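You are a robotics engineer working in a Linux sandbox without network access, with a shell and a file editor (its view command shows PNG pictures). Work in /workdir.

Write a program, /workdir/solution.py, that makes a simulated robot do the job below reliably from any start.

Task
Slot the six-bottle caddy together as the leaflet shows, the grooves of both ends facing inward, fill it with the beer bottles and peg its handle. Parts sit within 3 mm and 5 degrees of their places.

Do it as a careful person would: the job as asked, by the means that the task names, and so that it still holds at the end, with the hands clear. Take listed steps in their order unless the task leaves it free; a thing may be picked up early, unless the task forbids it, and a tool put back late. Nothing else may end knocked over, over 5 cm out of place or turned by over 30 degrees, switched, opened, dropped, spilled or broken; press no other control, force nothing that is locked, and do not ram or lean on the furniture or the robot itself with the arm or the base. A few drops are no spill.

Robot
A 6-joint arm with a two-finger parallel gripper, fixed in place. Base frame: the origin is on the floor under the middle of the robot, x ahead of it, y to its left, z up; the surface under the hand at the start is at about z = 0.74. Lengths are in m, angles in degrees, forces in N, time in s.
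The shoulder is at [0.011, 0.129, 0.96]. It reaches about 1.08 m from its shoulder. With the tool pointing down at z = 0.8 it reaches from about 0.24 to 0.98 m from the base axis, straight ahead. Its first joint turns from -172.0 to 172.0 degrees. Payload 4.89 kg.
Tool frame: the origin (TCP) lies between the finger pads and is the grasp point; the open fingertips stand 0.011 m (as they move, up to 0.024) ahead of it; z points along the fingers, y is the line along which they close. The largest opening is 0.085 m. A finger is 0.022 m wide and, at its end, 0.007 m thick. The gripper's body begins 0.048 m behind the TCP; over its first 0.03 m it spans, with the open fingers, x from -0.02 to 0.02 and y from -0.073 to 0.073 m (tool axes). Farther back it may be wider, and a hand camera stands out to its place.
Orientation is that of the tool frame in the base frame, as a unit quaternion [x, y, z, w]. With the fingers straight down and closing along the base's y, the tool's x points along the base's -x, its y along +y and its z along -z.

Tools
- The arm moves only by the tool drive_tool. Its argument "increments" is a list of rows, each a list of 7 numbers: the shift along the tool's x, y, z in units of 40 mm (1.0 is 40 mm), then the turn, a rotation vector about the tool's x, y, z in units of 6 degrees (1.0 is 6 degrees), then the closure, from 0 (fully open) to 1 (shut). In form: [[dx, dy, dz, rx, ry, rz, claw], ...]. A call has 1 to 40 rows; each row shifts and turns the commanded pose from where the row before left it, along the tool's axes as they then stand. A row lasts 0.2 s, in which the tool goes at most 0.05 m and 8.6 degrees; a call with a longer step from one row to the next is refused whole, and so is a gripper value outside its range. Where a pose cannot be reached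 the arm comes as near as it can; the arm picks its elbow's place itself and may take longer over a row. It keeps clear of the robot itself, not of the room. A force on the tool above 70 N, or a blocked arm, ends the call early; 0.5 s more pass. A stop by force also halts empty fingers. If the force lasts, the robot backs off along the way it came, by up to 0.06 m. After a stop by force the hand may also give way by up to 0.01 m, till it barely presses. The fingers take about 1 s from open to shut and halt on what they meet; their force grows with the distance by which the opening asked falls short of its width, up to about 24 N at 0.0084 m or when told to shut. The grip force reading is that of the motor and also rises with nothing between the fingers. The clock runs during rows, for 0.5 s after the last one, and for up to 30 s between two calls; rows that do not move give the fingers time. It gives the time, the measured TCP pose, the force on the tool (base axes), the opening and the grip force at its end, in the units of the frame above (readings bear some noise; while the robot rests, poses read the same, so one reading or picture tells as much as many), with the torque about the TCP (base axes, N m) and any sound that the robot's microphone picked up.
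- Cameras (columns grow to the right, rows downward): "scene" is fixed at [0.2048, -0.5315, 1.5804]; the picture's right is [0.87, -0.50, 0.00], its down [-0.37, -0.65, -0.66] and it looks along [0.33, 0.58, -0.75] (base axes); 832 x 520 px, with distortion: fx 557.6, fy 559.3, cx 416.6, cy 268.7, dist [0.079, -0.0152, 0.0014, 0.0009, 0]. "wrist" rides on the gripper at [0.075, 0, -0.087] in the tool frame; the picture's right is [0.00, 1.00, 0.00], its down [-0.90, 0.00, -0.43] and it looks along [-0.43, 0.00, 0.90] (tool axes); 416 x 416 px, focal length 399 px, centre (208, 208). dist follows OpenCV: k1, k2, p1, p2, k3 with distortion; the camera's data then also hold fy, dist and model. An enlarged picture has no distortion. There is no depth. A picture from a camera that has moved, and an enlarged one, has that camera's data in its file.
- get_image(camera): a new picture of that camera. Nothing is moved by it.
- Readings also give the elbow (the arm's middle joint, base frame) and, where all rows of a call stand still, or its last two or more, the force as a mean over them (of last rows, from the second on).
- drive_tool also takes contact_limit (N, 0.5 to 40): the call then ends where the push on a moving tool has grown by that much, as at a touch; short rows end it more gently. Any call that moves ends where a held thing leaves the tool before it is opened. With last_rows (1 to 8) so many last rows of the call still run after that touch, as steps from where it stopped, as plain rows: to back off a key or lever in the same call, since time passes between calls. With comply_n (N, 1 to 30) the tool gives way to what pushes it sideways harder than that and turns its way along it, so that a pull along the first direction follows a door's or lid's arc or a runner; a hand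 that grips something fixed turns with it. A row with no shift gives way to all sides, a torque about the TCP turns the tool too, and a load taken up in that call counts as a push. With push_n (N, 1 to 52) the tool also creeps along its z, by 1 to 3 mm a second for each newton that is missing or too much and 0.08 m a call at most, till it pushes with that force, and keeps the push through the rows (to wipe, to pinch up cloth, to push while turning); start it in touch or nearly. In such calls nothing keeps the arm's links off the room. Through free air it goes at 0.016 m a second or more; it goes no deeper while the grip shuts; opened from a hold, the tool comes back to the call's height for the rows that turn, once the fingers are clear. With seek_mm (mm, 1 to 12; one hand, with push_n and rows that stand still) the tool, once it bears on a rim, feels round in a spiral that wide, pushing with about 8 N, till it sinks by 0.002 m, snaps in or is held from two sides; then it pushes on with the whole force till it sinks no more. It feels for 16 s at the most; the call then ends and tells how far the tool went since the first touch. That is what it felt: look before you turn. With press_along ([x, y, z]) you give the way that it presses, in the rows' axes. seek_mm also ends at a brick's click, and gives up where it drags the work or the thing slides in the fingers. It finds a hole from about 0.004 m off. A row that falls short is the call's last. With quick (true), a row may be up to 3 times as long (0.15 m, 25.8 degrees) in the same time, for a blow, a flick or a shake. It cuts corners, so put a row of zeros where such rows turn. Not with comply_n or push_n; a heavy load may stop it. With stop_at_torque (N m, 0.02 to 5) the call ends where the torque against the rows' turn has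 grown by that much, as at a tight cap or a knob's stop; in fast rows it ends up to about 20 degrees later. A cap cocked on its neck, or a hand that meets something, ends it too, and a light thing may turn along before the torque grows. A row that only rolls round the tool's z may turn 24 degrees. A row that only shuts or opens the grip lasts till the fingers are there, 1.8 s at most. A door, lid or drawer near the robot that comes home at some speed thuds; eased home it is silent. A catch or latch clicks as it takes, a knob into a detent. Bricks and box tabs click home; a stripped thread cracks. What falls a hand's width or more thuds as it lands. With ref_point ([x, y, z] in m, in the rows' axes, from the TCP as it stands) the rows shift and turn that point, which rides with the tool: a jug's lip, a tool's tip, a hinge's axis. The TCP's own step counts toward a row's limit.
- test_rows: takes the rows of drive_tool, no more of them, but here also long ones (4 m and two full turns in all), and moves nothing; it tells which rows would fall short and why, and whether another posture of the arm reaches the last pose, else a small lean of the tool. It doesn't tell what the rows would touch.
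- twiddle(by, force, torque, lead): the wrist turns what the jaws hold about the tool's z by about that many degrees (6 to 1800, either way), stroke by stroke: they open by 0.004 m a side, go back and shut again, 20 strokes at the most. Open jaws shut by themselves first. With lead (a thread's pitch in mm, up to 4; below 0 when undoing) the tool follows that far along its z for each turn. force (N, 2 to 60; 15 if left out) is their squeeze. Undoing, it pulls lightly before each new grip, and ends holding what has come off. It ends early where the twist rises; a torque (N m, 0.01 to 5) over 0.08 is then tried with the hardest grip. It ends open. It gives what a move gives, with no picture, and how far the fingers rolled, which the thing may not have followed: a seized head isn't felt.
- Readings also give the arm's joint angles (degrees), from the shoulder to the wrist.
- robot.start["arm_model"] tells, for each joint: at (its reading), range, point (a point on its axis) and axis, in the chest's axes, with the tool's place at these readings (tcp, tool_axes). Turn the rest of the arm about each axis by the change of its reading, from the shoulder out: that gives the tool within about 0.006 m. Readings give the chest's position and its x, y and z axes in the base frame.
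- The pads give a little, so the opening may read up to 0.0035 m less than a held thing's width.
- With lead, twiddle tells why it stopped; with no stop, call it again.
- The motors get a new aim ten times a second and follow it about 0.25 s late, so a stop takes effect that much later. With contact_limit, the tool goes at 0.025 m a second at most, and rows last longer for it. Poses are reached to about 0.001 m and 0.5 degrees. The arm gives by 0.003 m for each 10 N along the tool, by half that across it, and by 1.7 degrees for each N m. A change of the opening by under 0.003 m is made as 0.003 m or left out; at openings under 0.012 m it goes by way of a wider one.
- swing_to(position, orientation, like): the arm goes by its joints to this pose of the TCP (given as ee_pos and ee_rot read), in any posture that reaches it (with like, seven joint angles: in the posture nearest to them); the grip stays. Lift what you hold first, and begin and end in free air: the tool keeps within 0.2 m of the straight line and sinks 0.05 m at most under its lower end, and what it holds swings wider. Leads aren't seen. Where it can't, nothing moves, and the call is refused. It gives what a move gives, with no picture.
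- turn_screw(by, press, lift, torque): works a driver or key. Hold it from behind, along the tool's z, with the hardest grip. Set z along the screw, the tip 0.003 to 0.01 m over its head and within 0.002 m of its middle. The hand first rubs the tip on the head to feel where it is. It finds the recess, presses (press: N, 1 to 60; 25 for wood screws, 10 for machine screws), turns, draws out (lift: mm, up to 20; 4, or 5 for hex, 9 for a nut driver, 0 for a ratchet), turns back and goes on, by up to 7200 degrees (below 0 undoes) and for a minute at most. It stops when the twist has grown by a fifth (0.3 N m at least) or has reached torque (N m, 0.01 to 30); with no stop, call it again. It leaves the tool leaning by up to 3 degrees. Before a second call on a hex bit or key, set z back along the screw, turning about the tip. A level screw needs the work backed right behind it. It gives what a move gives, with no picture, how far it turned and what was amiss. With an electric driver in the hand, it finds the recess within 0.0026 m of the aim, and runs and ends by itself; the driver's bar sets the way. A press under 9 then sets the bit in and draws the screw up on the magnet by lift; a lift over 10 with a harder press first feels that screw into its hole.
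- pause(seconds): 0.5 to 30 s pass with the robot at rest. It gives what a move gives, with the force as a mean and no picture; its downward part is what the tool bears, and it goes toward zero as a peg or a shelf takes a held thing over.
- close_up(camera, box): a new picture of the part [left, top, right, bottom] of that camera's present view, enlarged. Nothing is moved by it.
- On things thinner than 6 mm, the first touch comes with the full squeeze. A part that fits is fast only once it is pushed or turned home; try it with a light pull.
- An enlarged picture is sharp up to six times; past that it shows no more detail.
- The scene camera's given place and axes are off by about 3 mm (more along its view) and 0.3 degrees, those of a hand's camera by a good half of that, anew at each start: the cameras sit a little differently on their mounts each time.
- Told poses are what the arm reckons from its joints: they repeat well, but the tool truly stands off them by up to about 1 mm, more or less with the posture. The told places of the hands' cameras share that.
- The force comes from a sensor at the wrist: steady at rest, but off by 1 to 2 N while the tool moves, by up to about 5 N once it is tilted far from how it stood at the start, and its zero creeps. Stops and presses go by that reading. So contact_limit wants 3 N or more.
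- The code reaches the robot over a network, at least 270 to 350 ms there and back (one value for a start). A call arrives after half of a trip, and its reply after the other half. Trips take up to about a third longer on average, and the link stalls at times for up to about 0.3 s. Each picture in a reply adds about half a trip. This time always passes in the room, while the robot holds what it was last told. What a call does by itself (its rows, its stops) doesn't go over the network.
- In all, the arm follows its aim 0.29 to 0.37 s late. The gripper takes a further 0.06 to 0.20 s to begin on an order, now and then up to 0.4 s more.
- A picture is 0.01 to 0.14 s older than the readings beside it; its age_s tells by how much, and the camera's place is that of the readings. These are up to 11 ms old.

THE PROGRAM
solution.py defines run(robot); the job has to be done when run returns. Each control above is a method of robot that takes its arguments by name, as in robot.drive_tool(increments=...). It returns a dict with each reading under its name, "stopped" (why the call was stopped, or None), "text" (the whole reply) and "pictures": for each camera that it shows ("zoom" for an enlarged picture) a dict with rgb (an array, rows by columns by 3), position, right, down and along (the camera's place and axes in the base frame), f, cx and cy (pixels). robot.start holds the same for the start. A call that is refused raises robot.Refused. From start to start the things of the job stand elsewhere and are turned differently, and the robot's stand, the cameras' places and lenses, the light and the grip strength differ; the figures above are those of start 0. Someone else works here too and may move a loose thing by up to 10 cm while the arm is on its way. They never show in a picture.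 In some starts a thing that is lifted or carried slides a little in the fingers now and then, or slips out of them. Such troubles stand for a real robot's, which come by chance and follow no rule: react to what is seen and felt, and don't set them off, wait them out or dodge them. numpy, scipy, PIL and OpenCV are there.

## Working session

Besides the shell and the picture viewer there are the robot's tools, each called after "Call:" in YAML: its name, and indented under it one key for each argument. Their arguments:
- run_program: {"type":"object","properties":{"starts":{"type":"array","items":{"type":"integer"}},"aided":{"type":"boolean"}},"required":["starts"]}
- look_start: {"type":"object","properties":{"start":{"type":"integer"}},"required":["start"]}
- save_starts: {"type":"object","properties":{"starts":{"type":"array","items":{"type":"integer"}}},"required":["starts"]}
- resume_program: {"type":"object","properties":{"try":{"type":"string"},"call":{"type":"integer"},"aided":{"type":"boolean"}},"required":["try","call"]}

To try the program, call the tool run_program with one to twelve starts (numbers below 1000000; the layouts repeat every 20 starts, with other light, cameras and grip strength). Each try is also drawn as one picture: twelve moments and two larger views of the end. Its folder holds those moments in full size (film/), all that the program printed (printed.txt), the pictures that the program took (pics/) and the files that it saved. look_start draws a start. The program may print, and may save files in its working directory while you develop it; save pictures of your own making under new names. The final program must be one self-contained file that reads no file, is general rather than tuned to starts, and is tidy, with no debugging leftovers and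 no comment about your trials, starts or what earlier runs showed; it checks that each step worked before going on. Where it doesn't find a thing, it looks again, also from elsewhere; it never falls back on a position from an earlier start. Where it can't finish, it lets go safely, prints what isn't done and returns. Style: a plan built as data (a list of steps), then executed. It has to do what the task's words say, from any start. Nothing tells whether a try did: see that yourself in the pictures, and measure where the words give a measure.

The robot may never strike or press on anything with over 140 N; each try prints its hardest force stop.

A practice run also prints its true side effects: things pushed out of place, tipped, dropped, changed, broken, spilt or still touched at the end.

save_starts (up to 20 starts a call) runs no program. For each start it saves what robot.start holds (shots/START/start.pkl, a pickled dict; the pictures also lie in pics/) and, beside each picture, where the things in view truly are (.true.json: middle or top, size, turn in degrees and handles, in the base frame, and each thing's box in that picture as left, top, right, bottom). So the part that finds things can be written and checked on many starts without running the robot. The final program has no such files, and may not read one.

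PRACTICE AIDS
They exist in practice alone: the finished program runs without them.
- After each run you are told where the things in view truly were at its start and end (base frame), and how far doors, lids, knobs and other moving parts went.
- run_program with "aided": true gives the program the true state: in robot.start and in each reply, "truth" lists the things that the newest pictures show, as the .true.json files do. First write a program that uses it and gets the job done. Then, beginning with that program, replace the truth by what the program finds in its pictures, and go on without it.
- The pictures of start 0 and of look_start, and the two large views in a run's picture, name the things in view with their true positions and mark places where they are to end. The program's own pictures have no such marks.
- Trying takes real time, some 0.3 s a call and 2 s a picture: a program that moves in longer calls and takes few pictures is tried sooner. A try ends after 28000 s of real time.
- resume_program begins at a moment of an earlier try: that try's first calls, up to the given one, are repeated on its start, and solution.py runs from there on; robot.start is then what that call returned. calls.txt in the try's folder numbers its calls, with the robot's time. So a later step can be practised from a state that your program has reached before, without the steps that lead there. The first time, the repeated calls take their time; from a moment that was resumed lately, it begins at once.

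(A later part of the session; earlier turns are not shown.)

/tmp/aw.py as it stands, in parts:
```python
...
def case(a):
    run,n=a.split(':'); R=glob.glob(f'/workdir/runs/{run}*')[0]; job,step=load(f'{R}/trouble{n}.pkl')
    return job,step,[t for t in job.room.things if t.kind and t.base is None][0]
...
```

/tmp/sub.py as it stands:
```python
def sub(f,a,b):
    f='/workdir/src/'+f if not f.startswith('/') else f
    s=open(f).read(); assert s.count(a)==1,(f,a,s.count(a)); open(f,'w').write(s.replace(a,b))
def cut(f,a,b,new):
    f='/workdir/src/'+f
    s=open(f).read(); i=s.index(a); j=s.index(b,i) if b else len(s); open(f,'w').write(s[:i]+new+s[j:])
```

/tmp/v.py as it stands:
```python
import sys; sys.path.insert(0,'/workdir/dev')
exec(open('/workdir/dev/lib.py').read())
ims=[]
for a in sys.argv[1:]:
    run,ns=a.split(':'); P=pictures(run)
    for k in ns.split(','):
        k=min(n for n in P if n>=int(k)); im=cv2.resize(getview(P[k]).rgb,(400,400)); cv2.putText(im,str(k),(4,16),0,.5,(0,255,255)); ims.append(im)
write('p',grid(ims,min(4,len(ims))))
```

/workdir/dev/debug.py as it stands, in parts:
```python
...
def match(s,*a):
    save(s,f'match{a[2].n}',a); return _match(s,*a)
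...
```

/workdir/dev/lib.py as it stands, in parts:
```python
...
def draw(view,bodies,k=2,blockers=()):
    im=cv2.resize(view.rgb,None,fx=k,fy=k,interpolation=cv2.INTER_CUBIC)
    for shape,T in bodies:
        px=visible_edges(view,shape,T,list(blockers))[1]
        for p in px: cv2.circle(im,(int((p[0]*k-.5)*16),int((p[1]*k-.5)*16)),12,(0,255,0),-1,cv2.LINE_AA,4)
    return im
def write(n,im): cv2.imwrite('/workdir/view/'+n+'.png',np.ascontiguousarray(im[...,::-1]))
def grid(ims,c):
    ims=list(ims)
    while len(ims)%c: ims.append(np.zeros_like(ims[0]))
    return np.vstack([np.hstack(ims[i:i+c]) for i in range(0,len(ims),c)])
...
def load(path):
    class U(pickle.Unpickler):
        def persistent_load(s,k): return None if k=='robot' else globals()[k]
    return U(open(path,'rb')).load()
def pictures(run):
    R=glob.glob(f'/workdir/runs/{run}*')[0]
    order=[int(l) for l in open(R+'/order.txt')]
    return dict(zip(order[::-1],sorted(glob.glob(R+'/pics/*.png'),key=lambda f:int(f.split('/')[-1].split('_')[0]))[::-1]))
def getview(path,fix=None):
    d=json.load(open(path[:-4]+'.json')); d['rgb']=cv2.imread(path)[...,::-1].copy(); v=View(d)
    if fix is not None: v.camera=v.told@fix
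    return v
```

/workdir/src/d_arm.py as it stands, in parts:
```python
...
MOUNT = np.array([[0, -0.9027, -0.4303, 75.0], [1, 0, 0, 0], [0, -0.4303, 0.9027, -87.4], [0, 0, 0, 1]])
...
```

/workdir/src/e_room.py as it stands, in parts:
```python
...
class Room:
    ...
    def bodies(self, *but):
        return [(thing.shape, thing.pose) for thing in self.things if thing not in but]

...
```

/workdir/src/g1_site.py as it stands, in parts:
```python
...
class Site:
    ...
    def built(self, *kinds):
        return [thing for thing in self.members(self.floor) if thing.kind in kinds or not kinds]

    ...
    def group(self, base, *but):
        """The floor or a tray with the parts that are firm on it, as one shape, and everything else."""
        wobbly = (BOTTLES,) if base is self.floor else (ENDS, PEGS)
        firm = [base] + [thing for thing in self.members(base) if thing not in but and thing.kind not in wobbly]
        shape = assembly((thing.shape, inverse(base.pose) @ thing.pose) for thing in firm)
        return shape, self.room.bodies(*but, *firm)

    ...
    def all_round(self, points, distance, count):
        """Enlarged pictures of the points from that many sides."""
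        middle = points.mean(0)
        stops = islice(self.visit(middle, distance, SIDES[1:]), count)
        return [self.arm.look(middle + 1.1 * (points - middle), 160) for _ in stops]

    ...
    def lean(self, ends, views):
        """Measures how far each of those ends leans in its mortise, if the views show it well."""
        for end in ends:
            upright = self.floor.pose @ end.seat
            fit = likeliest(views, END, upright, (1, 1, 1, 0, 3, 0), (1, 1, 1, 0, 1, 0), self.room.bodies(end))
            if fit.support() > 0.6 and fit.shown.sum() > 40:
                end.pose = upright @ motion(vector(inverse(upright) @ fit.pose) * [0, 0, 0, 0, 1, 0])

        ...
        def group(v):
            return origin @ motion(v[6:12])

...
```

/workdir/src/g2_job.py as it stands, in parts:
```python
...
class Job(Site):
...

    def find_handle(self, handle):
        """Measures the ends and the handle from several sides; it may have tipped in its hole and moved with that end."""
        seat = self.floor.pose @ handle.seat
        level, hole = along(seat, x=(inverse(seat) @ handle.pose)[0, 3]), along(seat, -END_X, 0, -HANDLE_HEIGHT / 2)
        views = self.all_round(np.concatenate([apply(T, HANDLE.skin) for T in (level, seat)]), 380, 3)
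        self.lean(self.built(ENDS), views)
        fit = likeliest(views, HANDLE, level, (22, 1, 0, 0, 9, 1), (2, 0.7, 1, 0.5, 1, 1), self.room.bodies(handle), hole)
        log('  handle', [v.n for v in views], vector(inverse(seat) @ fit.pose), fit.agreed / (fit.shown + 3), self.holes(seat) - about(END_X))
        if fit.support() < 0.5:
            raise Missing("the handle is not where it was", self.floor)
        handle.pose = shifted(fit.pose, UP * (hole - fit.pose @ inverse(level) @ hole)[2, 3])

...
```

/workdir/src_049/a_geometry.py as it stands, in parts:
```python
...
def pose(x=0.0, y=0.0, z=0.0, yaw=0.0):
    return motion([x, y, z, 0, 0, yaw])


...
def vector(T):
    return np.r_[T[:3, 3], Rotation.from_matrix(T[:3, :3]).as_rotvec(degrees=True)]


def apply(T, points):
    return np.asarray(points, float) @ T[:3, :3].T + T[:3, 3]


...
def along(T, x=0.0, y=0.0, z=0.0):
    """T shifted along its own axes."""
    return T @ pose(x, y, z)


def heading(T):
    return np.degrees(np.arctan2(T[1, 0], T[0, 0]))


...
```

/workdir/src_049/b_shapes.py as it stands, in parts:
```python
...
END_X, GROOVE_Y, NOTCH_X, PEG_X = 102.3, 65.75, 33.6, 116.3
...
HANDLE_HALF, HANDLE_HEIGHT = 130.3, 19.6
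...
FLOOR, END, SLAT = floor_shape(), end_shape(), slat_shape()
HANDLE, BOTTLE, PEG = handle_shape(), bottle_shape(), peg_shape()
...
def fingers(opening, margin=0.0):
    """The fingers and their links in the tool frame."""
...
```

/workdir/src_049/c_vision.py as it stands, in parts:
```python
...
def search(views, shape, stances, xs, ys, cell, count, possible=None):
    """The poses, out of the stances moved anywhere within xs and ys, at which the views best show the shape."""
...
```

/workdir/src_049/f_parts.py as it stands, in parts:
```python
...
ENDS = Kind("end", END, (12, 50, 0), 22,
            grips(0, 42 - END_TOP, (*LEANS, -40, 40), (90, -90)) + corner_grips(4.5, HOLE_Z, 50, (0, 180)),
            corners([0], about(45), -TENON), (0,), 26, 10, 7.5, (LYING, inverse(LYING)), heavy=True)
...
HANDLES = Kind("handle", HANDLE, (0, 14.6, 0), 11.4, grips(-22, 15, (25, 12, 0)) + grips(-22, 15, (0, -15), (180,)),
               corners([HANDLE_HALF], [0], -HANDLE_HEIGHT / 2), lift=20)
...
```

```bash
cd /workdir && grep -h "  handle \[" runs/051_*/log.txt | cut -c1-150; OMP_NUM_THREADS=1 python3 dev/show.py 051_start151 671 673 675 629
```

```text
  handle [577, 579, 581] [-98.52   0.23   0.38   0.08  -0.22   0.72] [0.51 0.61 0.67] [0.02 2.03]
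  handle [624, 626, 628] [-0.92  1.57  4.6   0.04 -2.14  0.14] [0.63 0.68 0.63] [ 0.02 -0.36]
  handle [635, 637, 639] [-1.13  1.33  3.48  0.07 -1.96  0.14] [0.67 0.67 0.59] [ 0.15 -0.61]
  handle [661, 663, 665] [-1.75  1.03  3.78  0.07 -2.18  0.09] [0.67 0.45 0.63] [ 0.49 -0.61]
  handle [672, 674, 676] [-1.86  0.72  3.85  0.07 -2.17  0.13] [0.7  0.62 0.63] [ 0.57 -0.52]
  handle [699, 701, 703] [-2.53  1.06  4.81  0.05 -2.39  0.34] [0.73 0.57 0.62] [ 1.21 -0.7 ]
  handle [710, 712, 714] [-2.55  0.5   4.53  0.09 -2.3   0.19] [0.68 0.6  0.63] [ 1.22 -0.82]
  handle [736, 738, 740] [-2.33  0.65  3.26  0.07 -1.82  0.25] [0.71 0.66 0.63] [-0.18 -0.48]
  handle [747, 749, 751] [-2.74  0.64  4.32  0.07 -2.25  0.24] [0.69 0.59 0.63] [-0.27 -0.26]
  handle [775, 777, 779] [-3.09  0.83  3.75  0.09 -1.89  0.15] [0.67 0.58 0.66] [ 0.63 -0.39]
  handle [786, 788, 790] [-3.2   0.61  4.42  0.07 -2.39  0.31] [0.72 0.61 0.62] [ 0.6  -0.53]
  handle [812, 814, 816] [-3.06  0.55  3.67  0.08 -2.06  0.16] [0.69 0.63 0.63] [ 0.34 -0.97]
  handle [823, 825, 827] [-3.78  0.52  4.51  0.09 -2.11  0.23] [0.66 0.68 0.63] [ 0.26 -0.75]
  handle [850, 852, 854] [-2.83  0.72  3.91  0.06 -2.22  0.19] [0.7 0.6 0.6] [ 0.38 -0.55]
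  handle [861, 863, 865] [-3.16  0.61  4.43  0.04 -2.22  0.27] [0.68 0.67 0.62] [ 0.12 -0.51]
  handle [891, 893, 895] [-3.04  0.86  4.91  0.06 -2.3   0.33] [0.62 0.63 0.62] [ 0.34 -0.84]
  handle [902, 904, 906] [-3.62  0.41  4.26  0.07 -2.24  0.32] [0.7  0.6  0.63] [ 0.33 -0.66]
  handle [931, 933, 935] [-3.39  0.61  4.28  0.09 -2.19  0.24] [0.69 0.66 0.63] [ 0.67 -0.64]
  handle [608, 610, 612] [-94.24   0.18  -0.5    0.13   5.21   0.09] [0.96 0.94 0.94] [-0.39  0.27]
  handle [650, 652, 654] [-1.2   0.27  0.92  0.12 -0.23  0.01] [0.88 0.9  0.94] [-0.37  0.11]
  handle [592, 594, 596] [-99.48   0.03  -0.13  -0.01   0.76  -0.1 ] [0.75 0.88 0.77] [0.52 5.47]
  handle [684, 686, 688] [-0.32  0.36  1.16  0.05 -0.48 -0.1 ] [0.66 0.85 0.73] [0.14 0.01]
  handle [659, 661, 663] [-97.86  -0.1    1.26  -0.01  -0.62   0.3 ] [0.92 0.76 0.79] [0.14 2.64]
  handle [723, 725, 727] [-2.04 -0.19  1.58 -0.01 -0.3  -0.11] [0.93 0.87 0.89] [-0.44  1.29]
  handle [613, 615, 617] [-100.36    0.52    0.19   -0.14   -0.02   -0.22] [0.95 0.96 0.77] [0.02 0.36]
  handle [650, 652, 654] [-0.42  0.24  0.37 -0.13 -0.11 -0.07] [0.9  0.85 0.87] [-0.1   0.19]
  handle [583, 585, 587] [-101.3     0.51    0.81   -0.15    0.27   -0.15] [0.74 0.67 0.72] [-0.06  0.2 ]
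  handle [625, 627, 629] [-1.52 -0.09  0.06 -0.01 -0.25  0.14] [0.7  0.63 0.66] [-0.44  0.04]
  handle [606, 608, 610] [-100.84   -0.29    0.34    0.06   -0.17    0.33] [0.74 0.88 0.79] [ 0.17 -0.02]
  handle [655, 657, 659] [-0.53  0.29  2.16  0.09 -0.76 -0.  ] [0.87 0.93 0.66] [-1.71 -0.2 ]
  handle [609, 611, 613] [-102.5     0.56    0.4    -0.13   -0.37    0.2 ] [0.9  0.77 0.8 ] [-0.27  3.04]
  handle [655, 657, 659] [-1.64 -0.57  0.89  0.01 -0.47 -0.31] [0.88 0.68 0.74] [-0.44  1.49]
  handle [756, 758, 760] [-101.02    0.36    0.      0.08    0.32    0.31] [0.98 0.92 0.92] [0.16 5.28]
  handle [800, 802, 804] [-1.53 -0.79  0.16  0.19  0.11  0.07] [0.94 0.89 0.77] [-0.04  0.33]
  handle [611, 613, 615] [-103.21    0.74    0.09    0.21    0.19    0.06] [0.97 0.95 0.89] [0.65 2.3 ]
  handle [650, 652, 654] [-2.14  0.6   0.96  0.06 -0.21 -0.14] [0.92 0.88 0.84] [-0.06  0.56]
  handle [629, 631, 633] [-101.4    -0.81    0.17    0.05    0.12    0.1 ] [0.7  0.63 0.69] [0.2  5.21]
  handle [671, 673, 675] [-0.59 -0.29  2.43  0.14 -1.01  0.17] [0.7  0.76 0.7 ] [0.16 0.21]
```

View /workdir/view/p.png

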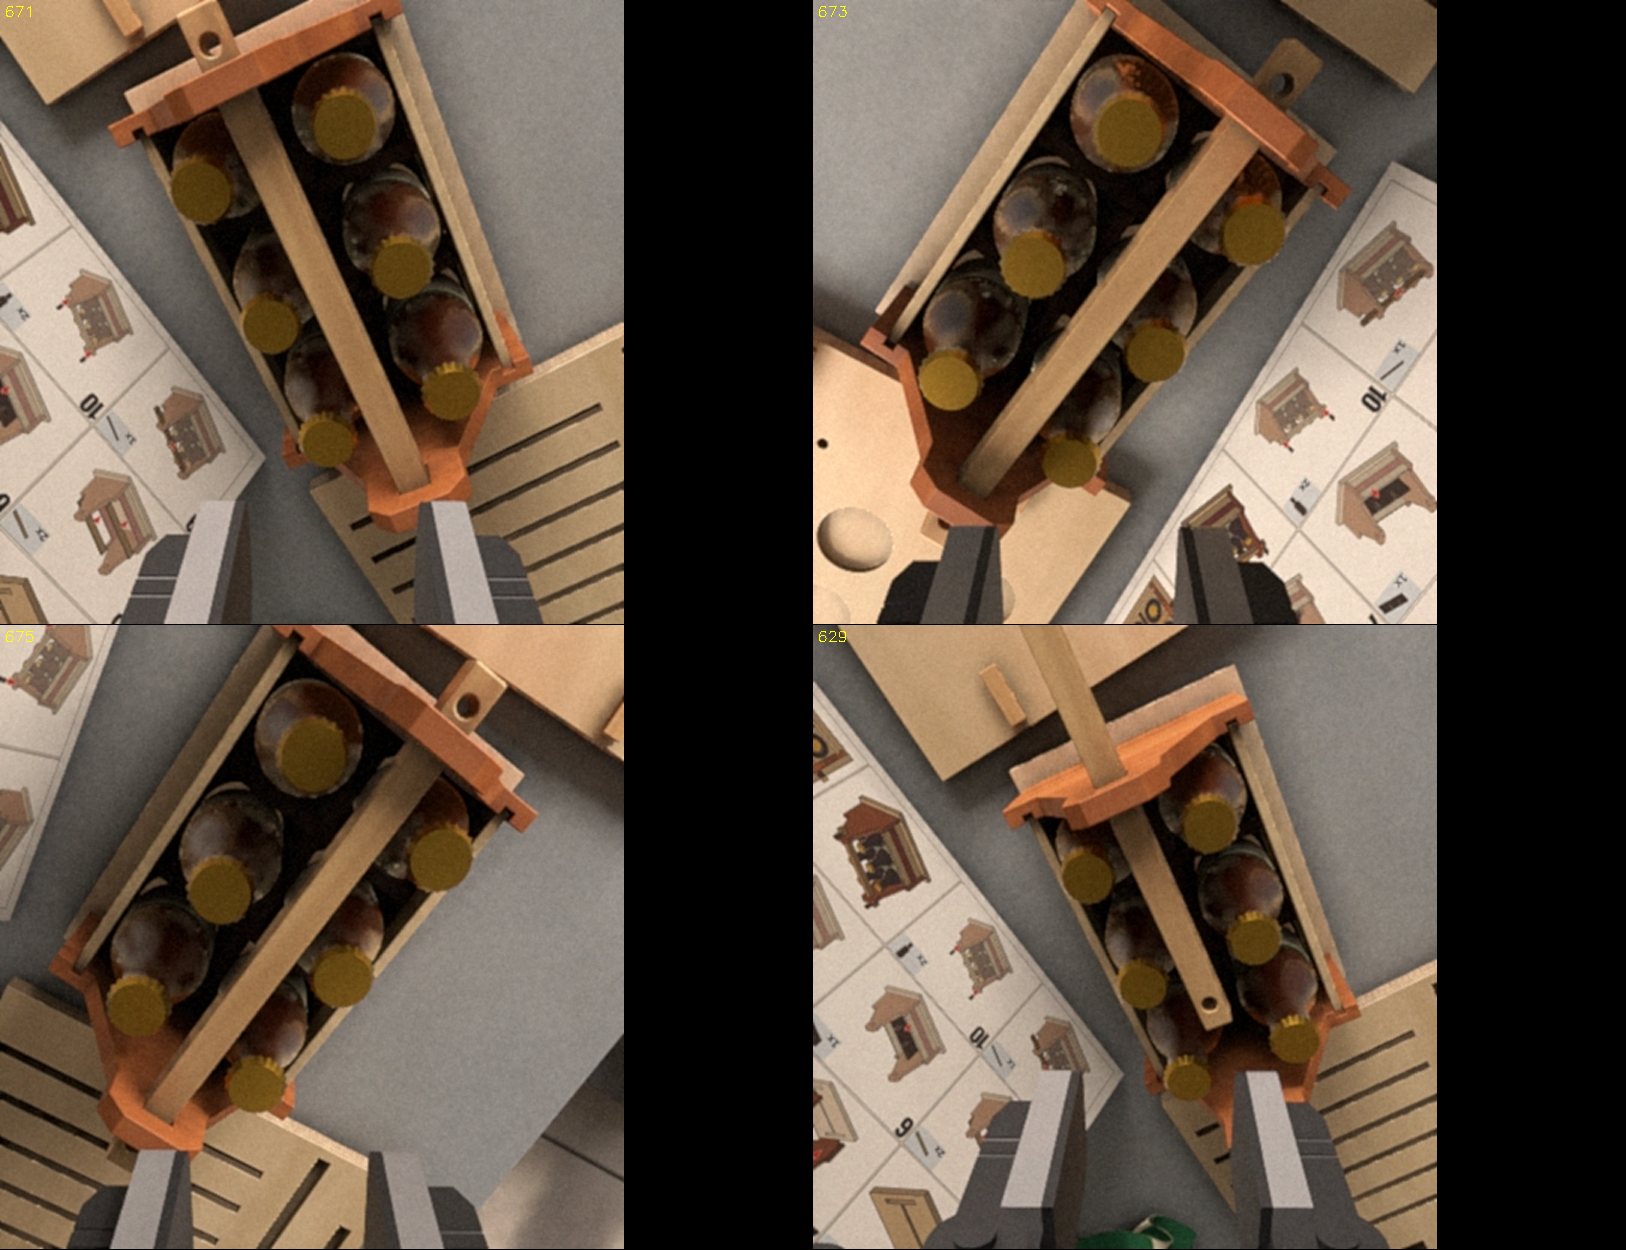

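```bash
cd /workdir && cp -r src src_051 && cat /tmp/sub.py && python3 - <<'E'
exec(open('/tmp/sub.py').read())
f='src/g2_job.py'
cut(f,'    def find_handle(self, handle):','        log(\'  handle\'','''    def find_handle(self, handle):
        """Measures the ends and the handle from several sides; in one end alone it may have tipped and moved with it."""
        seat = self.floor.pose @ handle.seat
        ahead = (inverse(seat) @ handle.pose)[0, 3]
        level, hole, tips = along(seat, ahead), along(seat, -END_X, 0, -HANDLE_HEIGHT / 2), ahead < END_X - HANDLE_HALF
        views = self.all_round(np.concatenate([apply(T, HANDLE.skin) for T in (level, seat)]), 380, 3)
        self.lean(self.built(ENDS), views)
        fit = likeliest(views, HANDLE, level, (22, 1, 0, 0, 9 * tips, 1), (2, 0.7, 1, 0.5, tips, 1), self.room.bodies(handle), hole)
''')
E
sed -n '/def find_handle/,/def retake/p' src/g2_job.py
cat > /tmp/fh.py <<'E'
import sys,re; exec(open('/workdir/dev/lib.py').read())
def log(*a): pass
for R in sorted(glob.glob('/workdir/runs/051_*')):
    L=[l for l in open(R+'/log.txt') if l.startswith('  handle [')]
    if len(L)<2: continue
    P=pictures(R.split('/')[-1])
    for l in L[1:3]:
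        ns=eval(re.search(r'\[.*?\]',l).group(0))
        m=min(int(f.split('match')[-1][:-4]) for f in glob.glob(R+'/match*.pkl') if int(f.split('match')[-1][:-4])>ns[-1])
        job,a=load(f'{R}/match{m}.pkl'); views=[]
        for n in ns:
            v=getview(P[n],job.arm.hand_fix); v.tool=v.told@inverse(MOUNT); v.blockers=[(fingers(26,2.0),v.tool)]; views.append(v)
        job.all_round=lambda *a:views
        h,=job.built(HANDLES); seat=job.floor.pose@h.seat; old=vector(inverse(seat)@h.pose)
        fits=[]; _l=likeliest
        def likeliest(*a):
            f=_l(*a); fits.append(f); return f
        job.find_handle(h); likeliest=_l
        new=vector(inverse(seat)@h.pose); s=''
        if not job.load and len(a[1])==3:
            a[1][-1]=(h,a[1][-1][1]); sup=job.match(*a); s=(np.array(sup),vector(inverse(job.floor.pose@h.seat)@h.pose))
        print(R[-3:],old,'->',new,fits[-1].agreed/(fits[-1].shown+3),s)
E
OMP_NUM_THREADS=1 python3 /tmp/fh.py
```

```text
def sub(f,a,b):
    f='/workdir/src/'+f if not f.startswith('/') else f
    s=open(f).read(); assert s.count(a)==1,(f,a,s.count(a)); open(f,'w').write(s.replace(a,b))
def cut(f,a,b,new):
    f='/workdir/src/'+f
    s=open(f).read(); i=s.index(a); j=s.index(b,i) if b else len(s); open(f,'w').write(s[:i]+new+s[j:])
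    def find_handle(self, handle):
        """Measures the ends and the handle from several sides; it may have tipped in its hole and moved with that end."""
        seat = self.floor.pose @ handle.seat
        level, hole = along(seat, x=(inverse(seat) @ handle.pose)[0, 3]), along(seat, -END_X, 0, -HANDLE_HEIGHT / 2)
        views = self.all_round(np.concatenate([apply(T, HANDLE.skin) for T in (level, seat)]), 380, 3)
        self.lean(self.built(ENDS), views)
        fit = likeliest(views, HANDLE, level, (22, 1, 0, 0, 9, 1), (2, 0.7, 1, 0.5, 1, 1), self.room.bodies(handle), hole)
        log('  handle', [v.n for v in views], vector(inverse(seat) @ fit.pose), fit.agreed / (fit.shown + 3), self.holes(seat) - about(END_X))
        if fit.support() < 0.5:
            raise Missing("the handle is not where it was", self.floor)
        handle.pose = shifted(fit.pose, UP * (hole - fit.pose @ inverse(level) @ hole)[2, 3])

    def retake(self, handle):Traceback (most recent call last):
  File "<stdin>", line 3, in <module>
  File "<string>", line 6, in cut
FileNotFoundError: [Errno 2] No such file or directory: '/workdir/src/src/g2_job.py'
Traceback (most recent call last):
  File "/tmp/fh.py", line 18, in <module>
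    job.find_handle(h); likeliest=_l
    ~~~~~~~~~~~~~~~^^^
  File "<string>", line 1676, in find_handle
AttributeError: 'View' object has no attribute 'n'
```

```bash
cd /workdir && python3 - <<'E'
exec(open('/tmp/sub.py').read())
f='g2_job.py'
cut(f,'    def find_handle(self, handle):','        log(\'  handle\'','''    def find_handle(self, handle):
        """Measures the ends and the handle from several sides; in one end alone it may have tipped and moved with it."""
        seat = self.floor.pose @ handle.seat
        ahead = (inverse(seat) @ handle.pose)[0, 3]
        level, hole, tips = along(seat, ahead), along(seat, -END_X, 0, -HANDLE_HEIGHT / 2), ahead < END_X - HANDLE_HALF
        views = self.all_round(np.concatenate([apply(T, HANDLE.skin) for T in (level, seat)]), 380, 3)
        self.lean(self.built(ENDS), views)
        fit = likeliest(views, HANDLE, level, (22, 1, 0, 0, 9 * tips, 1), (2, 0.7, 1, 0.5, tips, 1), self.room.bodies(handle), hole)
''')
E
sed -i 's/views.append(v)/v.n=n; views.append(v)/' /tmp/fh.py; OMP_NUM_THREADS=1 python3 /tmp/fh.py
```

```text
134 [-0.92  1.57  3.82  0.04 -2.14  0.14] -> [-0.82  1.1  -0.    0.    0.   -0.12] [0.52 0.48 0.67] (array([0.9 , 0.95, 0.59]), array([-0.5 ,  1.2 ,  0.05,  0.  ,  0.01, -0.05]))
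134 [-1.13  1.33  3.47  0.07 -1.96  0.14] -> [-1.03  0.84 -0.    0.06  0.   -0.14] [0.6  0.42 0.64] 
136 [-1.2   0.27  0.41  0.12 -0.23  0.01] -> [-1.18  0.29 -0.    0.1   0.   -0.01] [0.89 0.91 0.95] (array([0.93, 0.9 , 0.94]), array([-1.43, -0.22, -0.  ,  0.09, -0.03,  0.04]))
139 [-0.32  0.36  0.86  0.05 -0.48 -0.1 ] -> [-0.29  0.24  0.    0.03  0.   -0.16] [0.65 0.85 0.84] (array([0.9 , 0.96, 0.86]), array([-0.01,  0.25, -0.03,  0.03, -0.04, -0.08]))
143 [-2.04 -0.19  0.53 -0.01 -0.3  -0.11] -> [-1.91 -0.2   0.   -0.   -0.   -0.08] [0.94 0.88 0.9 ] (array([0.89, 0.9 , 0.92]), array([-1.79, -0.07, -0.08, -0.02, -0.1 , -0.05]))
144 [-0.42  0.24  0.19 -0.13 -0.11 -0.07] -> [-0.41  0.23  0.   -0.13  0.   -0.07] [0.91 0.85 0.87] (array([0.92, 0.92, 0.86]), array([-0.05,  0.08, -0.09, -0.13, -0.05, -0.04]))
145 [-1.52 -0.09  0.45 -0.01 -0.25  0.14] -> [-1.43 -0.08 -0.   -0.03  0.    0.16] [0.68 0.62 0.65] (array([0.84, 0.94, 0.78]), array([-0.81, -0.33, -0.04, -0.04, -0.02,  0.15]))
146 [-0.53  0.29  1.35  0.09 -0.76 -0.  ] -> [-0.48  0.12 -0.    0.08  0.   -0.09] [0.85 0.92 0.86] (array([0.95, 0.95, 0.8 ]), array([-0.94,  0.18,  0.06,  0.08, -0.01, -0.02]))
148 [-1.64 -0.57  0.84  0.01 -0.47 -0.31] -> [-1.49 -0.55  0.   -0.08 -0.   -0.25] [0.97 0.64 0.87] (array([0.95, 0.92, 0.58]), array([-1.41, -0.43, -0.01, -0.09, -0.07, -0.19]))
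149 [-1.53 -0.79 -0.2   0.19  0.11  0.07] -> [-1.53 -0.78  0.    0.19 -0.    0.08] [0.95 0.89 0.76] (array([0.95, 0.92, 0.91]), array([-1.31, -0.27,  0.  ,  0.2 ,  0.02,  0.  ]))
150 [-2.14  0.6   0.37  0.06 -0.21 -0.14] -> [-2.09  0.58 -0.    0.09  0.   -0.14] [0.93 0.89 0.89] (array([0.96, 0.95, 0.67]), array([-2.05,  0.43, -0.02,  0.09, -0.  , -0.  ]))
151 [-0.59 -0.29  1.8   0.14 -1.01  0.17] -> [-0.55 -0.34 -0.    0.08 -0.    0.13] [0.61 0.67 0.74] (array([0.91, 0.9 , 0.76]), array([-0.89,  0.17, -0.02,  0.08, -0.02,  0.1 ]))
```

```bash
cd /workdir && ls runs/051_start150 | grep -v "^match\|^state" ; cat runs/051_start150/printed.txt | head; sed -n '/^STEP 19/,/^STEP 21/p' runs/051_start150/log.txt | grep "holes\|align\|placed\|advance"; sed -n '/^STEP 19/,/^STEP 21/p' runs/051_start143/log.txt | grep "holes\|align\|placed\|advance"; cat > /tmp/fh2.py <<'E'
import sys,re; exec(open('/workdir/dev/lib.py').read())
R='/workdir/runs/051_start134'; P=pictures('051_start134'); job,a=load(R+'/match629.pkl'); h,=job.built(HANDLES); seat=job.floor.pose@h.seat
ims=[]
for n in (624,626,628):
    v=getview(P[n],job.arm.hand_fix); ims.append(cv2.resize(draw(v,[(HANDLE,along(seat,-.8))]+[(e.shape,e.pose) for e in job.built(ENDS)],2,job.room.bodies(h,*job.built(ENDS))),(800,800)))
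write('p',grid(ims[:2],2)); print(vector(job.arm.hand_fix))
E
OMP_NUM_THREADS=1 python3 /tmp/fh2.py
```

```text
calls.txt
film
film.png
fits.pkl
log.txt
order.txt
pics
printed.txt
solution.py
truth.pkl
done
  align 627 [ 0.3   0.27 -0.19]
  advance 39.0 -> 39.6
  align 631 [ 0.21 -0.02  0.24]
  advance 0.0 -> 0.4
  holes [-0.14 -0.  ] [[-0.45  0.05  1.4 ]]
  align 646 [-0.47 -0.46  0.46]
  holes [0.02 0.06] [-2.07  0.39  0.36  0.06 -0.22 -0.01]
  align 672 [-0.    0.04  0.25]
  advance 0.0 -> -0.8
  placed [ 0.22  0.31 -0.01 -0.    0.    0.  ] floor [750.64 132.82 758.18  -0.01   0.01  82.65]
  align 676 [-0.2   0.37 -0.07]
  advance 39.0 -> 38.9
  align 682 [ 0.44  0.11 -0.22]
  align 699 [-0.88  0.34 -0.02]
  advance 0.0 -> 0.2
  holes [-0.34  0.47] [[-0.21  0.34  1.57]]
  align 718 [-0.19  0.12  1.18]
  holes [-0.03  1.18] [-2.06 -0.21  0.47 -0.03 -0.38 -0.09]
  align 747 [ 0.13 -0.17 -0.33]
  advance 0.0 -> -1.1
  placed [-0.06  0.65 -0.02 -0.01 -0.    0.  ] floor [654.28  67.56 758.02  -0.02  -0.03  16.33]
[ 0.06  1.28  3.47 -0.06  0.12 -0.05]
```

View /workdir/view/p.png

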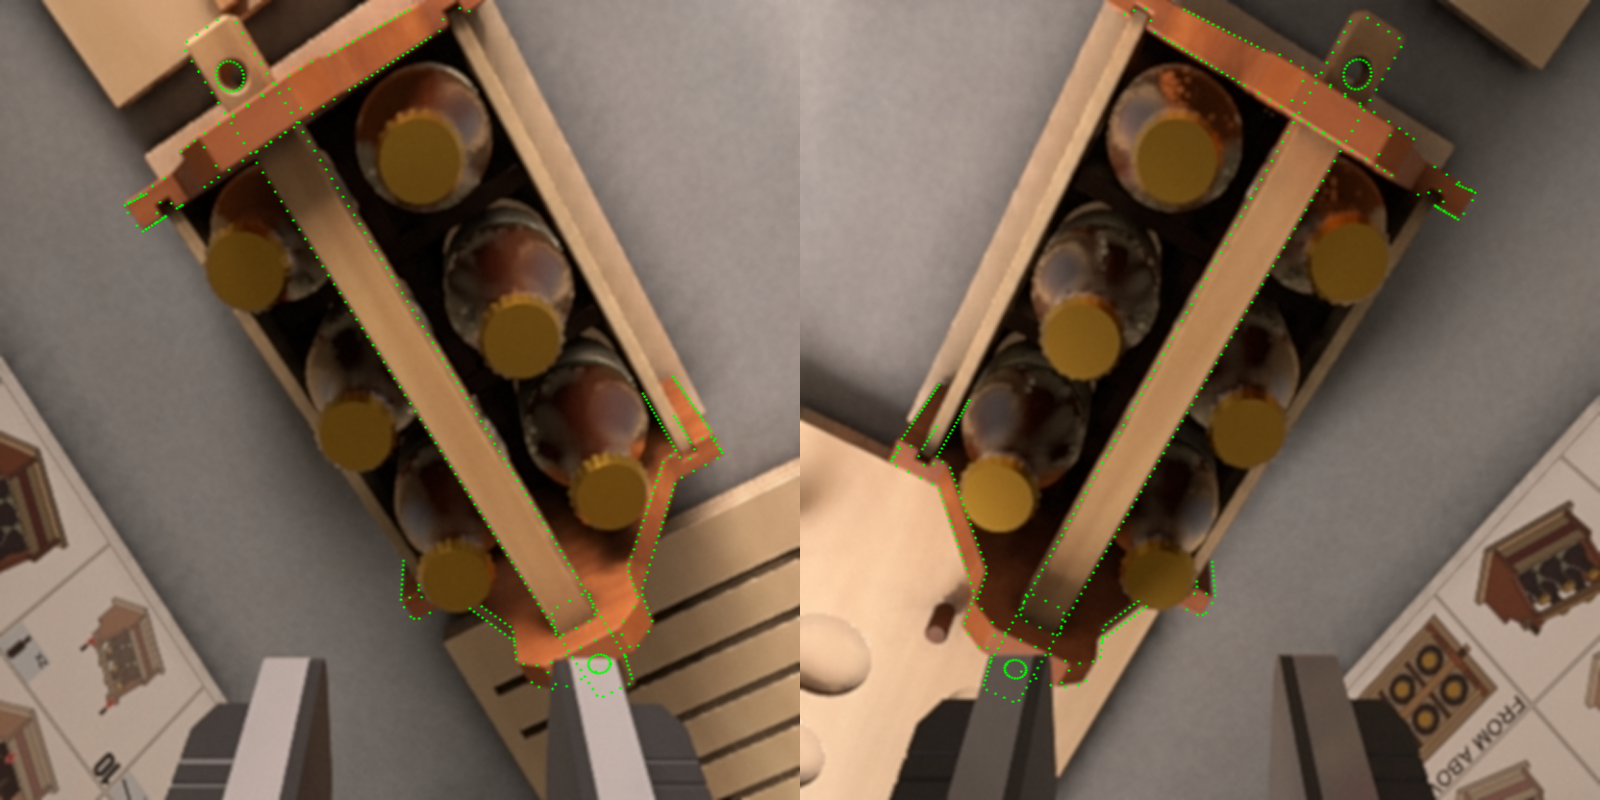

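```bash
cd /workdir && for r in 150 143; do sed -n '/^STEP 19/,/^STEP 20/p' runs/051_start$r/log.txt | grep -v "   d" | sed -E 's/^(  fit \[[0-9, ]*\]).*(\[[^]]*\] sup).*\[.* +([0-9.]+ +[0-9.]+) *\] \[.* ([0-9]+ +[0-9]+)\].*/\1 \2 \3 \4/' | cut -c1-160; done; sed -n '/^STEP 19/,/^STEP 20/p' runs/051_start150/log.txt | grep "   d" | tail -12 | cut -c1-150
```

```text
STEP 19 handle, second end call 609 real 1212 cpu 103
  handle [611, 613, 615] [-103.21    0.74    0.09    0.21    0.19    0.06] [0.97 0.95 0.89] [0.65 2.3 ]
  fit [618, 619] [ 0.06 -0.05  0.    0.    0.12  0.01] sup 0.   0.96 0 264
  fit [618, 619] [ 0.06 -0.05  0.    0.    0.12  0.01] sup 0.   0.96 0 264
  fit [621] [-0.08 -0.07  0.01  0.   -0.02 -0.09] sup [0.9] [143] 0.1s
  fit [623] [ 1.07 -0.21  0.    0.   -0.   -0.08] sup [0.89] [138] 0.0s
  fit [625, 626] [ 0.05 -0.01  0.11  0.   -0.24 -0.03] sup 0.95 0.6 110 160
  align 627 [ 0.3   0.27 -0.19]
  advance 39.0 -> 39.6
  fit [629, 630] [ 0.03  0.02  0.04 -0.   -0.28 -0.04] sup 0.95 0.71 110 146
  fit [629, 630] [ 0.03  0.04  0.01 -0.   -0.32 -0.05] sup 0.95 0.82 110 146
  align 631 [ 0.21 -0.02  0.24]
  feel [] level 34.0 left 15.8 miss [-15.82  -0.52   0.04] felt [0. 0. 0. 0. 0. 0.]
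  advance 0.0 -> 0.4
  fit [644, 645] [ 0.35 -0.03  0.09  0.   -0.47 -0.03] sup 0.97 0.85 91 131
  holes [-0.14 -0.  ] [[-0.45  0.05  1.4 ]]
  align 646 [-0.47 -0.46  0.46]
  handle [650, 652, 654] [-2.14  0.6   0.96  0.06 -0.21 -0.14] [0.92 0.88 0.84] [-0.06  0.56]
  fit [655, 656] [ 0.07 -0.21 -0.02 -0.   -0.01  0.13] sup 0.78 0.79 126 167
  holes [0.02 0.06] [-2.07  0.39  0.36  0.06 -0.22 -0.01]
STEP 20 peg call 656 real 1322 cpu 115
STEP 19 handle, second end call 657 real 1306 cpu 119
  handle [659, 661, 663] [-97.86  -0.1    1.26  -0.01  -0.62   0.3 ] [0.92 0.76 0.79] [0.14 2.64]
  fit [666, 667] [-0.05  0.1   0.   -0.03  0.03  0.03] sup 0.88 0.94 86 247
  fit [669] [ 0.61 -0.24  0.    0.   -0.01  0.11] sup [0.93] [145] 0.1s
  fit [671] [ 0.47 -0.16  0.    0.   -0.01  0.05] sup [0.96] [138] 0.1s
  fit [673, 674] [ 0.06  0.   -0.15  0.   -0.39 -0.15] sup 0.97 0.94 106 104
  align 676 [-0.2   0.37 -0.07]
  advance 39.0 -> 38.9
  fit [678, 679] [ 0.08  0.01 -0.15  0.   -0.45 -0.13] sup 0.97 0.95 106 100
  align 682 [ 0.44  0.11 -0.22]
  feel [0] level 34.0 left 19.4 miss [-19.37   0.06  -0.  ] felt [0. 0. 0. 0. 0. 0.]
  fit [693, 694] [ 0.02  0.08 -0.18 -0.   -0.73 -0.05] sup 0.95 0.93 107 102
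  align 699 [-0.88  0.34 -0.02]
  feel [] level 34.0 left 15.5 miss [-15.52   0.36  -0.34] felt [0.   0.21 0.38 0.12 0.   0.  ]
  advance 0.0 -> 0.2
  fit [712, 713] [-0.13  0.02  0.22 -0.   -0.69  0.08] sup 0.97 0.73 87 105
  holes [-0.34  0.47] [[-0.21  0.34  1.57]]
  align 718 [-0.19  0.12  1.18]
  handle [723, 725, 727] [-2.04 -0.19  1.58 -0.01 -0.3  -0.11] [0.93 0.87 0.89] [-0.44  1.29]
  fit [728, 729] [-0.02 -0.02 -0.05 -0.02 -0.08  0.02] sup 0.85 0.95 148 166
  holes [-0.03  1.18] [-2.06 -0.21  0.47 -0.03 -0.38 -0.09]
STEP 20 peg call 729 real 1474 cpu 131
   d638 t1294 r1 [756.3 176.1 954.5] F [-0.7  0.  -1.1] M [ 0.    0.02 -0.01] w14.8    
   d639 t1296 r1 [756.7 177.1 954.1] F [ 0.  -1.3 -0.7] M [ 0.05 -0.    0.  ] w14.8    
   d640 t1297 r1 [756.9 178.4 954. ] F [ 0.1 -0.7 -0.2] M [ 0.01  0.02 -0.05] w14.8    
   d641 t1298 r1 [757.2 180.  953.8] F [-0.7 -0.8  0.7] M [ 0.03  0.05 -0.03] w14.8    
   d642 t1300 r1 [757.2 181.8 954.2] F [ 0.  -1.2  0.1] M [ 0.03 -0.02 -0.01] w14.8    
   d643 t1302 r6 [758.7 197.2 954.2] F [-0.4 -0.9 -0.2] M [ 0.04 -0.   -0.01] w14.8 {'contact_limit': 5}   
   d646 t1306 r4 [759.2 196.9 953.3] F [-0.4 -0.8  1.1] M [-0.02  0.08 -0.04] w14.8    
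   d647 t1308 r1 [759.2 196.9 953.3] F [-0.2 -0.9 -0.1] M [ 0.    0.01 -0.01] w26.0    
   d648 t1310 r6 [759.  197.4 998. ] F [ 0.4 -1.4  0.3] M [-0.01  0.01 -0.02] w26.0    
   d649 t1319 r38 [ 732.8  102.2 1210.8] F [-0.2 -0.8  0.1] M [-0.    0.03  0.  ] w26.0    
   d651 t1325 r23 [ 732.3  165.1 1211.1] F [-0.5 -1.1  0. ] M [0.   0.01 0.  ] w26.0    
   d653 t1333 r33 [ 768.7  102.1 1210.8] F [-1.2 -0.9  0.4] M [-0.02  0.04 -0.02] w26.0    
```

```bash
cd /workdir && cat /tmp/aw.py; sed -n '/^STEP 8/,$p' runs/051_start147/log.txt | grep -v "  fit" | cut -c1-170; OMP_NUM_THREADS=1 python3 /tmp/aw.py 051_start147:375; OMP_NUM_THREADS=1 python3 /tmp/v.py 051_start147:369,371,373,376,377
```

```text
import sys; sys.path.insert(0,'/workdir/dev')
exec(open('/workdir/dev/lib.py').read())
def log(*a): pass
def case(a):
    run,n=a.split(':'); R=glob.glob(f'/workdir/runs/{run}*')[0]; job,step=load(f'{R}/trouble{n}.pkl')
    return job,step,[t for t in job.room.things if t.kind and t.base is None][0]
if __name__=='__main__':
  for a in sys.argv[1:]:
    job,step,part=case(a); kind=part.kind; print(a,kind.name,part.pose[:3,3],'z axis',part.pose[:3,2],'in tray',(inverse(part.home[0].pose)@part.pose)[:3,3])
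    for nm,gs in (('grip',kind.grips),('side',kind.side_holds)):
      out=[]
      for g in gs:
        best=(-1000,)
        for T in kind.turned(part.pose):
            tool=T@g
            g1=job.room.gaps([along(tool,z=-s*STANDOFF) for s in (0,.5,1)],kind.opening(g),but=[part],most=8).min()
            g2=job.room.gaps([W@g for W in kind.way_out(T)],kind.width(g),but=[part],most=8).min()
            best=max(best,(round(min(g1,g2),1),round(g1,1),round(g2,1)))
        out.append(tuple(map(float,best[1:])))
      print(' ',nm,out)
STEP 8 maple slat call 375 real 893 cpu 140
TROUBLE 375 Awkward('no way to bring the maple slat to its place')
   d378 t940 r1 [702.9 141.8 897.8] F [ 0.7 -0.4 -0.6] M [ 0.01  0.01 -0.  ] w22.1    
GAVE UP Lost("the maple slat can't be taken as it lies")
END call 378 real 897 cpu 140
   d379 t942 r1 [702.9 141.8 897.8] F [ 0.7 -0.3 -0.7] M [ 0.02  0.01 -0.  ] w22.1    
   d380 t949 r31 [ 381.   250.4 1148.4] F [ 0.8 -0.3 -0.4] M [ 0.03  0.01 -0.  ] w22.1    
051_start147:375 maple slat [562.35 189.31 779.23] z axis [ 0.16 -0.03  0.99] in tray [ -51.18 -304.26   18.46]
  grip [(-2.0, -2.0), (-2.0, -2.0), (-14.0, -12.0), (-25.0, -22.0), (-2.0, -2.0)]
  side [(-60.0, -61.0), (-60.0, -61.0), (-50.0, -52.0), (-50.0, -52.0), (-69.0, -65.0), (-69.0, -65.0), (-59.0, -60.0), (-59.0, -60.0), (-49.0, -51.0), (-49.0, -51.0), (-68.0, -64.0), (-68.0, -64.0)]
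```

View /workdir/view/p.png

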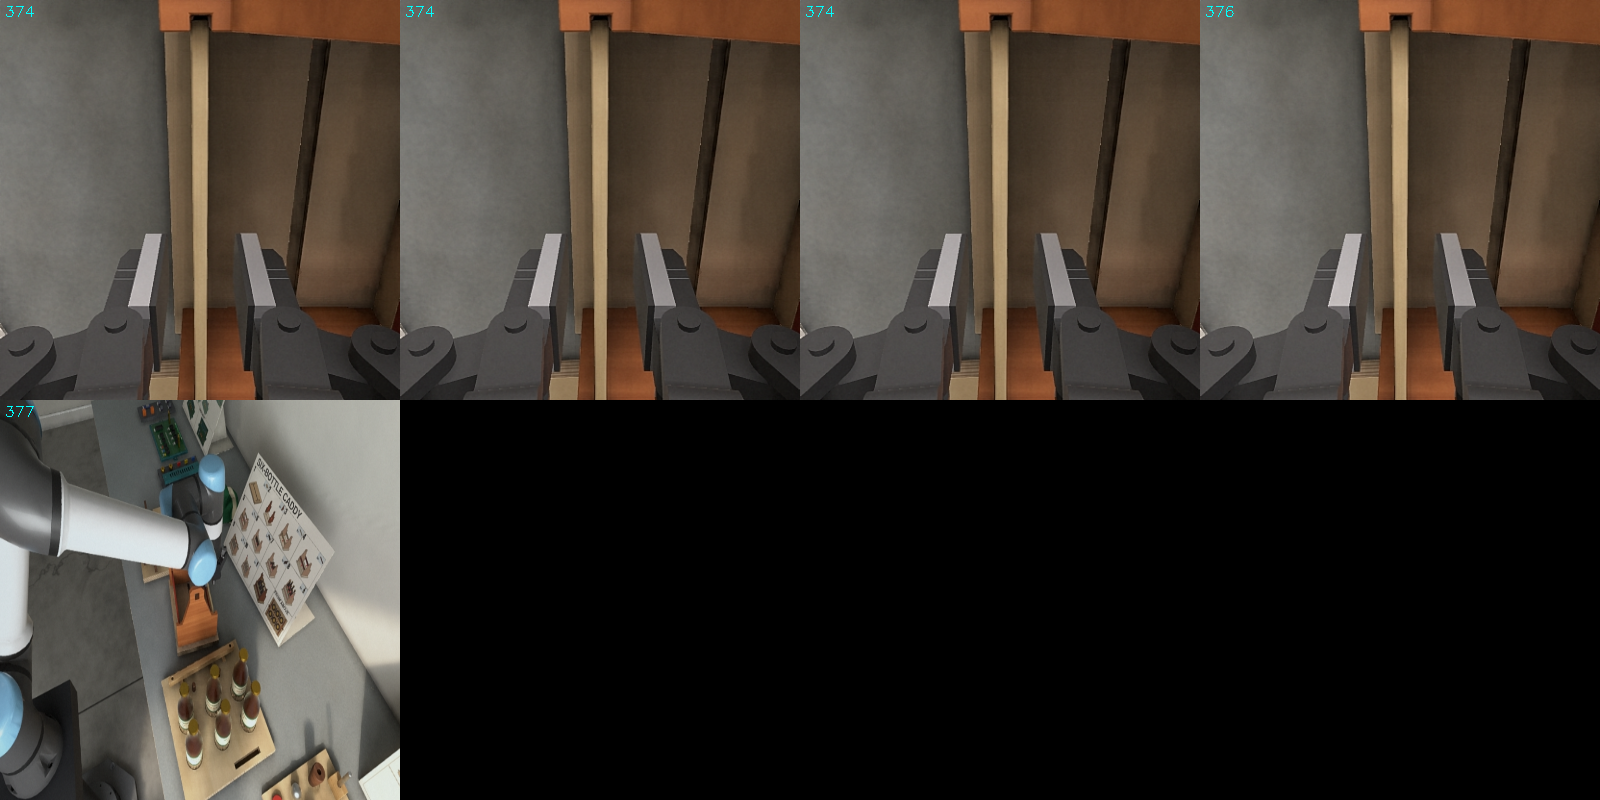

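```bash
cd /workdir && sed -n '/^STEP 6/,/^STEP 8/p' runs/051_start147/log.txt | grep -v "  fit" | cut -c1-190 | grep -v "   d" ; grep -n -B3 -A1 "thud\|TROUBLE" runs/051_start147/log.txt | grep -v "  fit" | cut -c1-170
```

```text
STEP 6 red slat call 233 real 603 cpu 93
  choose [678.65 452.47 779.3 ] grip [0] roll 32
  rehold 245 show [-0.85  0.27  0.67]
  align 253 [-0.33  0.12 -0.3  -0.34  0.21  0.26]
  feel [] level 62.0 left 53.0 miss [-0.37  0.32 52.91 -0.37 -0.14 53.13] felt [0. 0. 0. 0. 0. 0.]
  advance 0.0 -> -0.2
  placed [ 0.27  0.56 -0.   -0.   -0.    0.12] floor [641.26 180.6  758.55  -0.02  -0.02  80.98]
STEP 7 maple slat call 260 real 651 cpu 96
  choose [675.06 416.69 779.83] grip [0] roll 30
TROUBLE 270 Missing('the maple slat slipped out of the fingers')
  confirm [278, 280, 282] [674.88 417.84 780.37  -6.58   0.86  -4.97] [0.93 0.82 0.93] 0.84
  choose [674.88 417.84 780.37] grip [0] roll 32
TROUBLE 291 Missing('the maple slat slipped out of the fingers')
  confirm [299, 301, 303] [663.68 418.28 796.07   8.28  -5.4   -5.07] [0.64 0.51 0.66] 0.41
  confirm [305, 307, 309] [675.21 416.96 779.37  -3.44   0.16  -4.69] [0.74 0.32 0.7 ] 0.41
  strays [311, 312] (array([695., 520., 763.]), 0.45) (array([681., 552., 763.]), 0.44) (array([682., 519., 788.]), 0.4) (array([683., 524., 763.]), 0.39)
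  strays [314, 315] (array([659., 554., 763.]), 0.57) (array([694., 514., 763.]), 0.44) (array([679., 482., 763.]), 0.37) (array([682., 521., 763.]), 0.37)
  confirm [317, 319, 321] [661.98 550.27 763.2    5.34 124.77 124.77] [0.74 0.72 0.66] 0.51
  confirm [317, 319, 321] [661.33 551.99 755.58   6.38 127.93 122.16] [0.64 0.83 0.82] 0.37
  strays [323, 324] (array([696., 520., 763.]), 0.6) (array([695., 519., 763.]), 0.58) (array([697., 547., 763.]), 0.56) (array([685., 520., 763.]), 0.31)
  confirm [326, 328, 330] [695.6  519.09 763.1   89.94  -3.73  -3.73] [0.86 0.84 0.75] 0.40
  confirm [326, 328, 330] [697.96 521.7  760.95  76.46  -3.17  -4.26] [0.89 0.89 0.9 ] 0.50
  confirm [332, 334, 336] [695.45 518.84 763.09  89.94  -3.84  -3.84] [0.81 0.8  0.85] 0.41
  confirm [332, 334, 336] [700.07 548.42 755.92   5.15 126.54 122.88] [0.91 0.84 0.91] 0.50
  strays [338, 339] (array([559., 190., 788.]), 0.58) (array([560., 193., 788.]), 0.56) (array([475., 430., 768.]), 0.47) (array([476., 426., 788.]), 0.47)
  confirm [341, 343, 345] [560.13 195.84 788.3    0.     0.    80.76] [0.71 0.75 0.53] 0.59
  confirm [341, 343, 345] [562.35 189.31 779.23   8.24   6.35  80.83] [0.78 0.77 0.8 ] 0.62
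  choose [672.69 383.96 779.3 ] grip [0] roll 27
  align 368 [-0.11 -0.15  0.31 -0.11  0.21 -0.16]
  feel [] level 34.0 left 25.1 miss [-0.16 -0.38 25.34 -0.16 -0.56 24.79] felt [0. 0. 0. 0. 0. 0.]
  advance 0.0 -> 0.0
  placed [ 0.23 -0.24  0.02  0.    0.    0.22] floor [641.28 180.22 758.89  -0.03   0.01  80.99]
STEP 8 maple slat call 375 real 893 cpu 140
23-   d19 t84 r12 [ 649.   237.4 1099.4] F [ 0.  -0.1  0.2] M [ 0.02 -0.01  0.01] w85.1    
24-   d21 t87 r10 [ 565.5  309.2 1050. ] F [0.6 0.8 0. ] M [-0.   -0.03 -0.  ] w85.1    
26:TROUBLE 22 Trouble("the caddy's floor has moved")
27-   d25 t91 r1 [ 565.5  309.1 1050.1] F [0.7 0.7 0.1] M [ 0.   -0.03  0.  ] w85.1    
--
203-   d191 t472 r1 [659.9 554.2 787.6] F [ 0.2 -0.2  0.2] M [ 0.02 -0.03 -0.01] w6.1    
204-   d192 t474 r5 [660.  554.1 802.9] F [-0.2  0.2 -0.6] M [-0.   -0.01 -0.01] w6.1    
205:   d194 t478 r38 [659.3 553.8 997.2] F [-0.4 -0.4 -0.8] M [ 0.   -0.02 -0.  ] w0.0  stopped in row 11: the held thing left the tool; the command {'heard': 'thud', 'st
206:TROUBLE 194 Missing('the red slat slipped out of the fingers')
207-   d197 t481 r1 [659.2 553.7 997.2] F [ 0.   0.1 -0.3] M [ 0.   -0.01  0.  ] w30.1    
--
281-   d267 t646 r1 [646.5 419.2 787.3] F [-0.1 -1.   0.1] M [-0.05  0.01 -0.04] w6.1    
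282-   d268 t647 r4 [646.9 419.2 803.3] F [ 0.  -0.4 -0.4] M [ 0.   -0.   -0.01] w6.1    
283:   d270 t652 r38 [ 649.3  412.2 1045.1] F [-0.3 -0.4 -0.5] M [ 0.   -0.01  0.  ] w0.0  stopped in row 14: the held thing left the tool; the command {'heard': 'thud', 
284:TROUBLE 270 Missing('the maple slat slipped out of the fingers')
285-   d273 t655 r1 [ 649.2  412.3 1045. ] F [-0.2 -0.1 -0.6] M [ 0.02 -0.   -0.01] w30.1    
--
301-   d288 t701 r1 [647.5 421.9 788. ] F [ 1.2  5.3 -0.6] M [ 0.95 -0.23 -0.15] w6.1    
302-   d289 t703 r4 [648.  422.6 803.8] F [ 0.4 -0.1 -0.7] M [ 0.01  0.01 -0.  ] w6.1    
303-   d291 t706 r38 [648.5 421.8 950.8] F [ 0.3  0.1 -0.6] M [-0.02 -0.03  0.01] w0.0  stopped in row 10: the held thing left the tool; the command {'stopped in row 10':
304:TROUBLE 291 Missing('the maple slat slipped out of the fingers')
305-   d294 t709 r1 [648.5 421.9 950.5] F [ 0.3 -0.1 -0.7] M [-0.01 -0.03  0.01] w30.1    
--
416-  placed [ 0.23 -0.24  0.02  0.    0.    0.22] floor [641.28 180.22 758.89  -0.03   0.01  80.99]
417-STEP 8 maple slat call 375 real 893 cpu 140
418:TROUBLE 375 Awkward('no way to bring the maple slat to its place')
419-   d378 t940 r1 [702.9 141.8 897.8] F [ 0.7 -0.4 -0.6] M [ 0.01  0.01 -0.  ] w22.1    
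```

```bash
cd /workdir && OMP_NUM_THREADS=1 python3 /tmp/v.py 051_start147:299,301,303,311,312,314,315,339; cat > /tmp/s1.py <<'E'
import sys; sys.argv=['x']; exec(open('/tmp/aw.py').read().split("if __name__")[0])
job,step,part=case('051_start147:291'); print(part.pose[:3,3], part.home[0].pose[:3,3], heading(part.home[0].pose))
for t in job.room.things:
    if t.kind and t.shape is SLAT: print(t.kind.name,t.pose[:3,3],t.base is job.floor)
E
OMP_NUM_THREADS=1 python3 /tmp/s1.py
```

```text
[675.85 418.51 942.98] [640.62 489.23 760.3 ] -4.918059364208112
maple slat [672.73 384.09 779.3 ] False
maple slat [675.85 418.51 942.98] False
red slat [575.79 191.27 814.52] True
maple slat [575.97 191.06 786.53] True
maple slat [706.23 170.6  786.59] True
red slat [706.14 169.72 814.59] True
```

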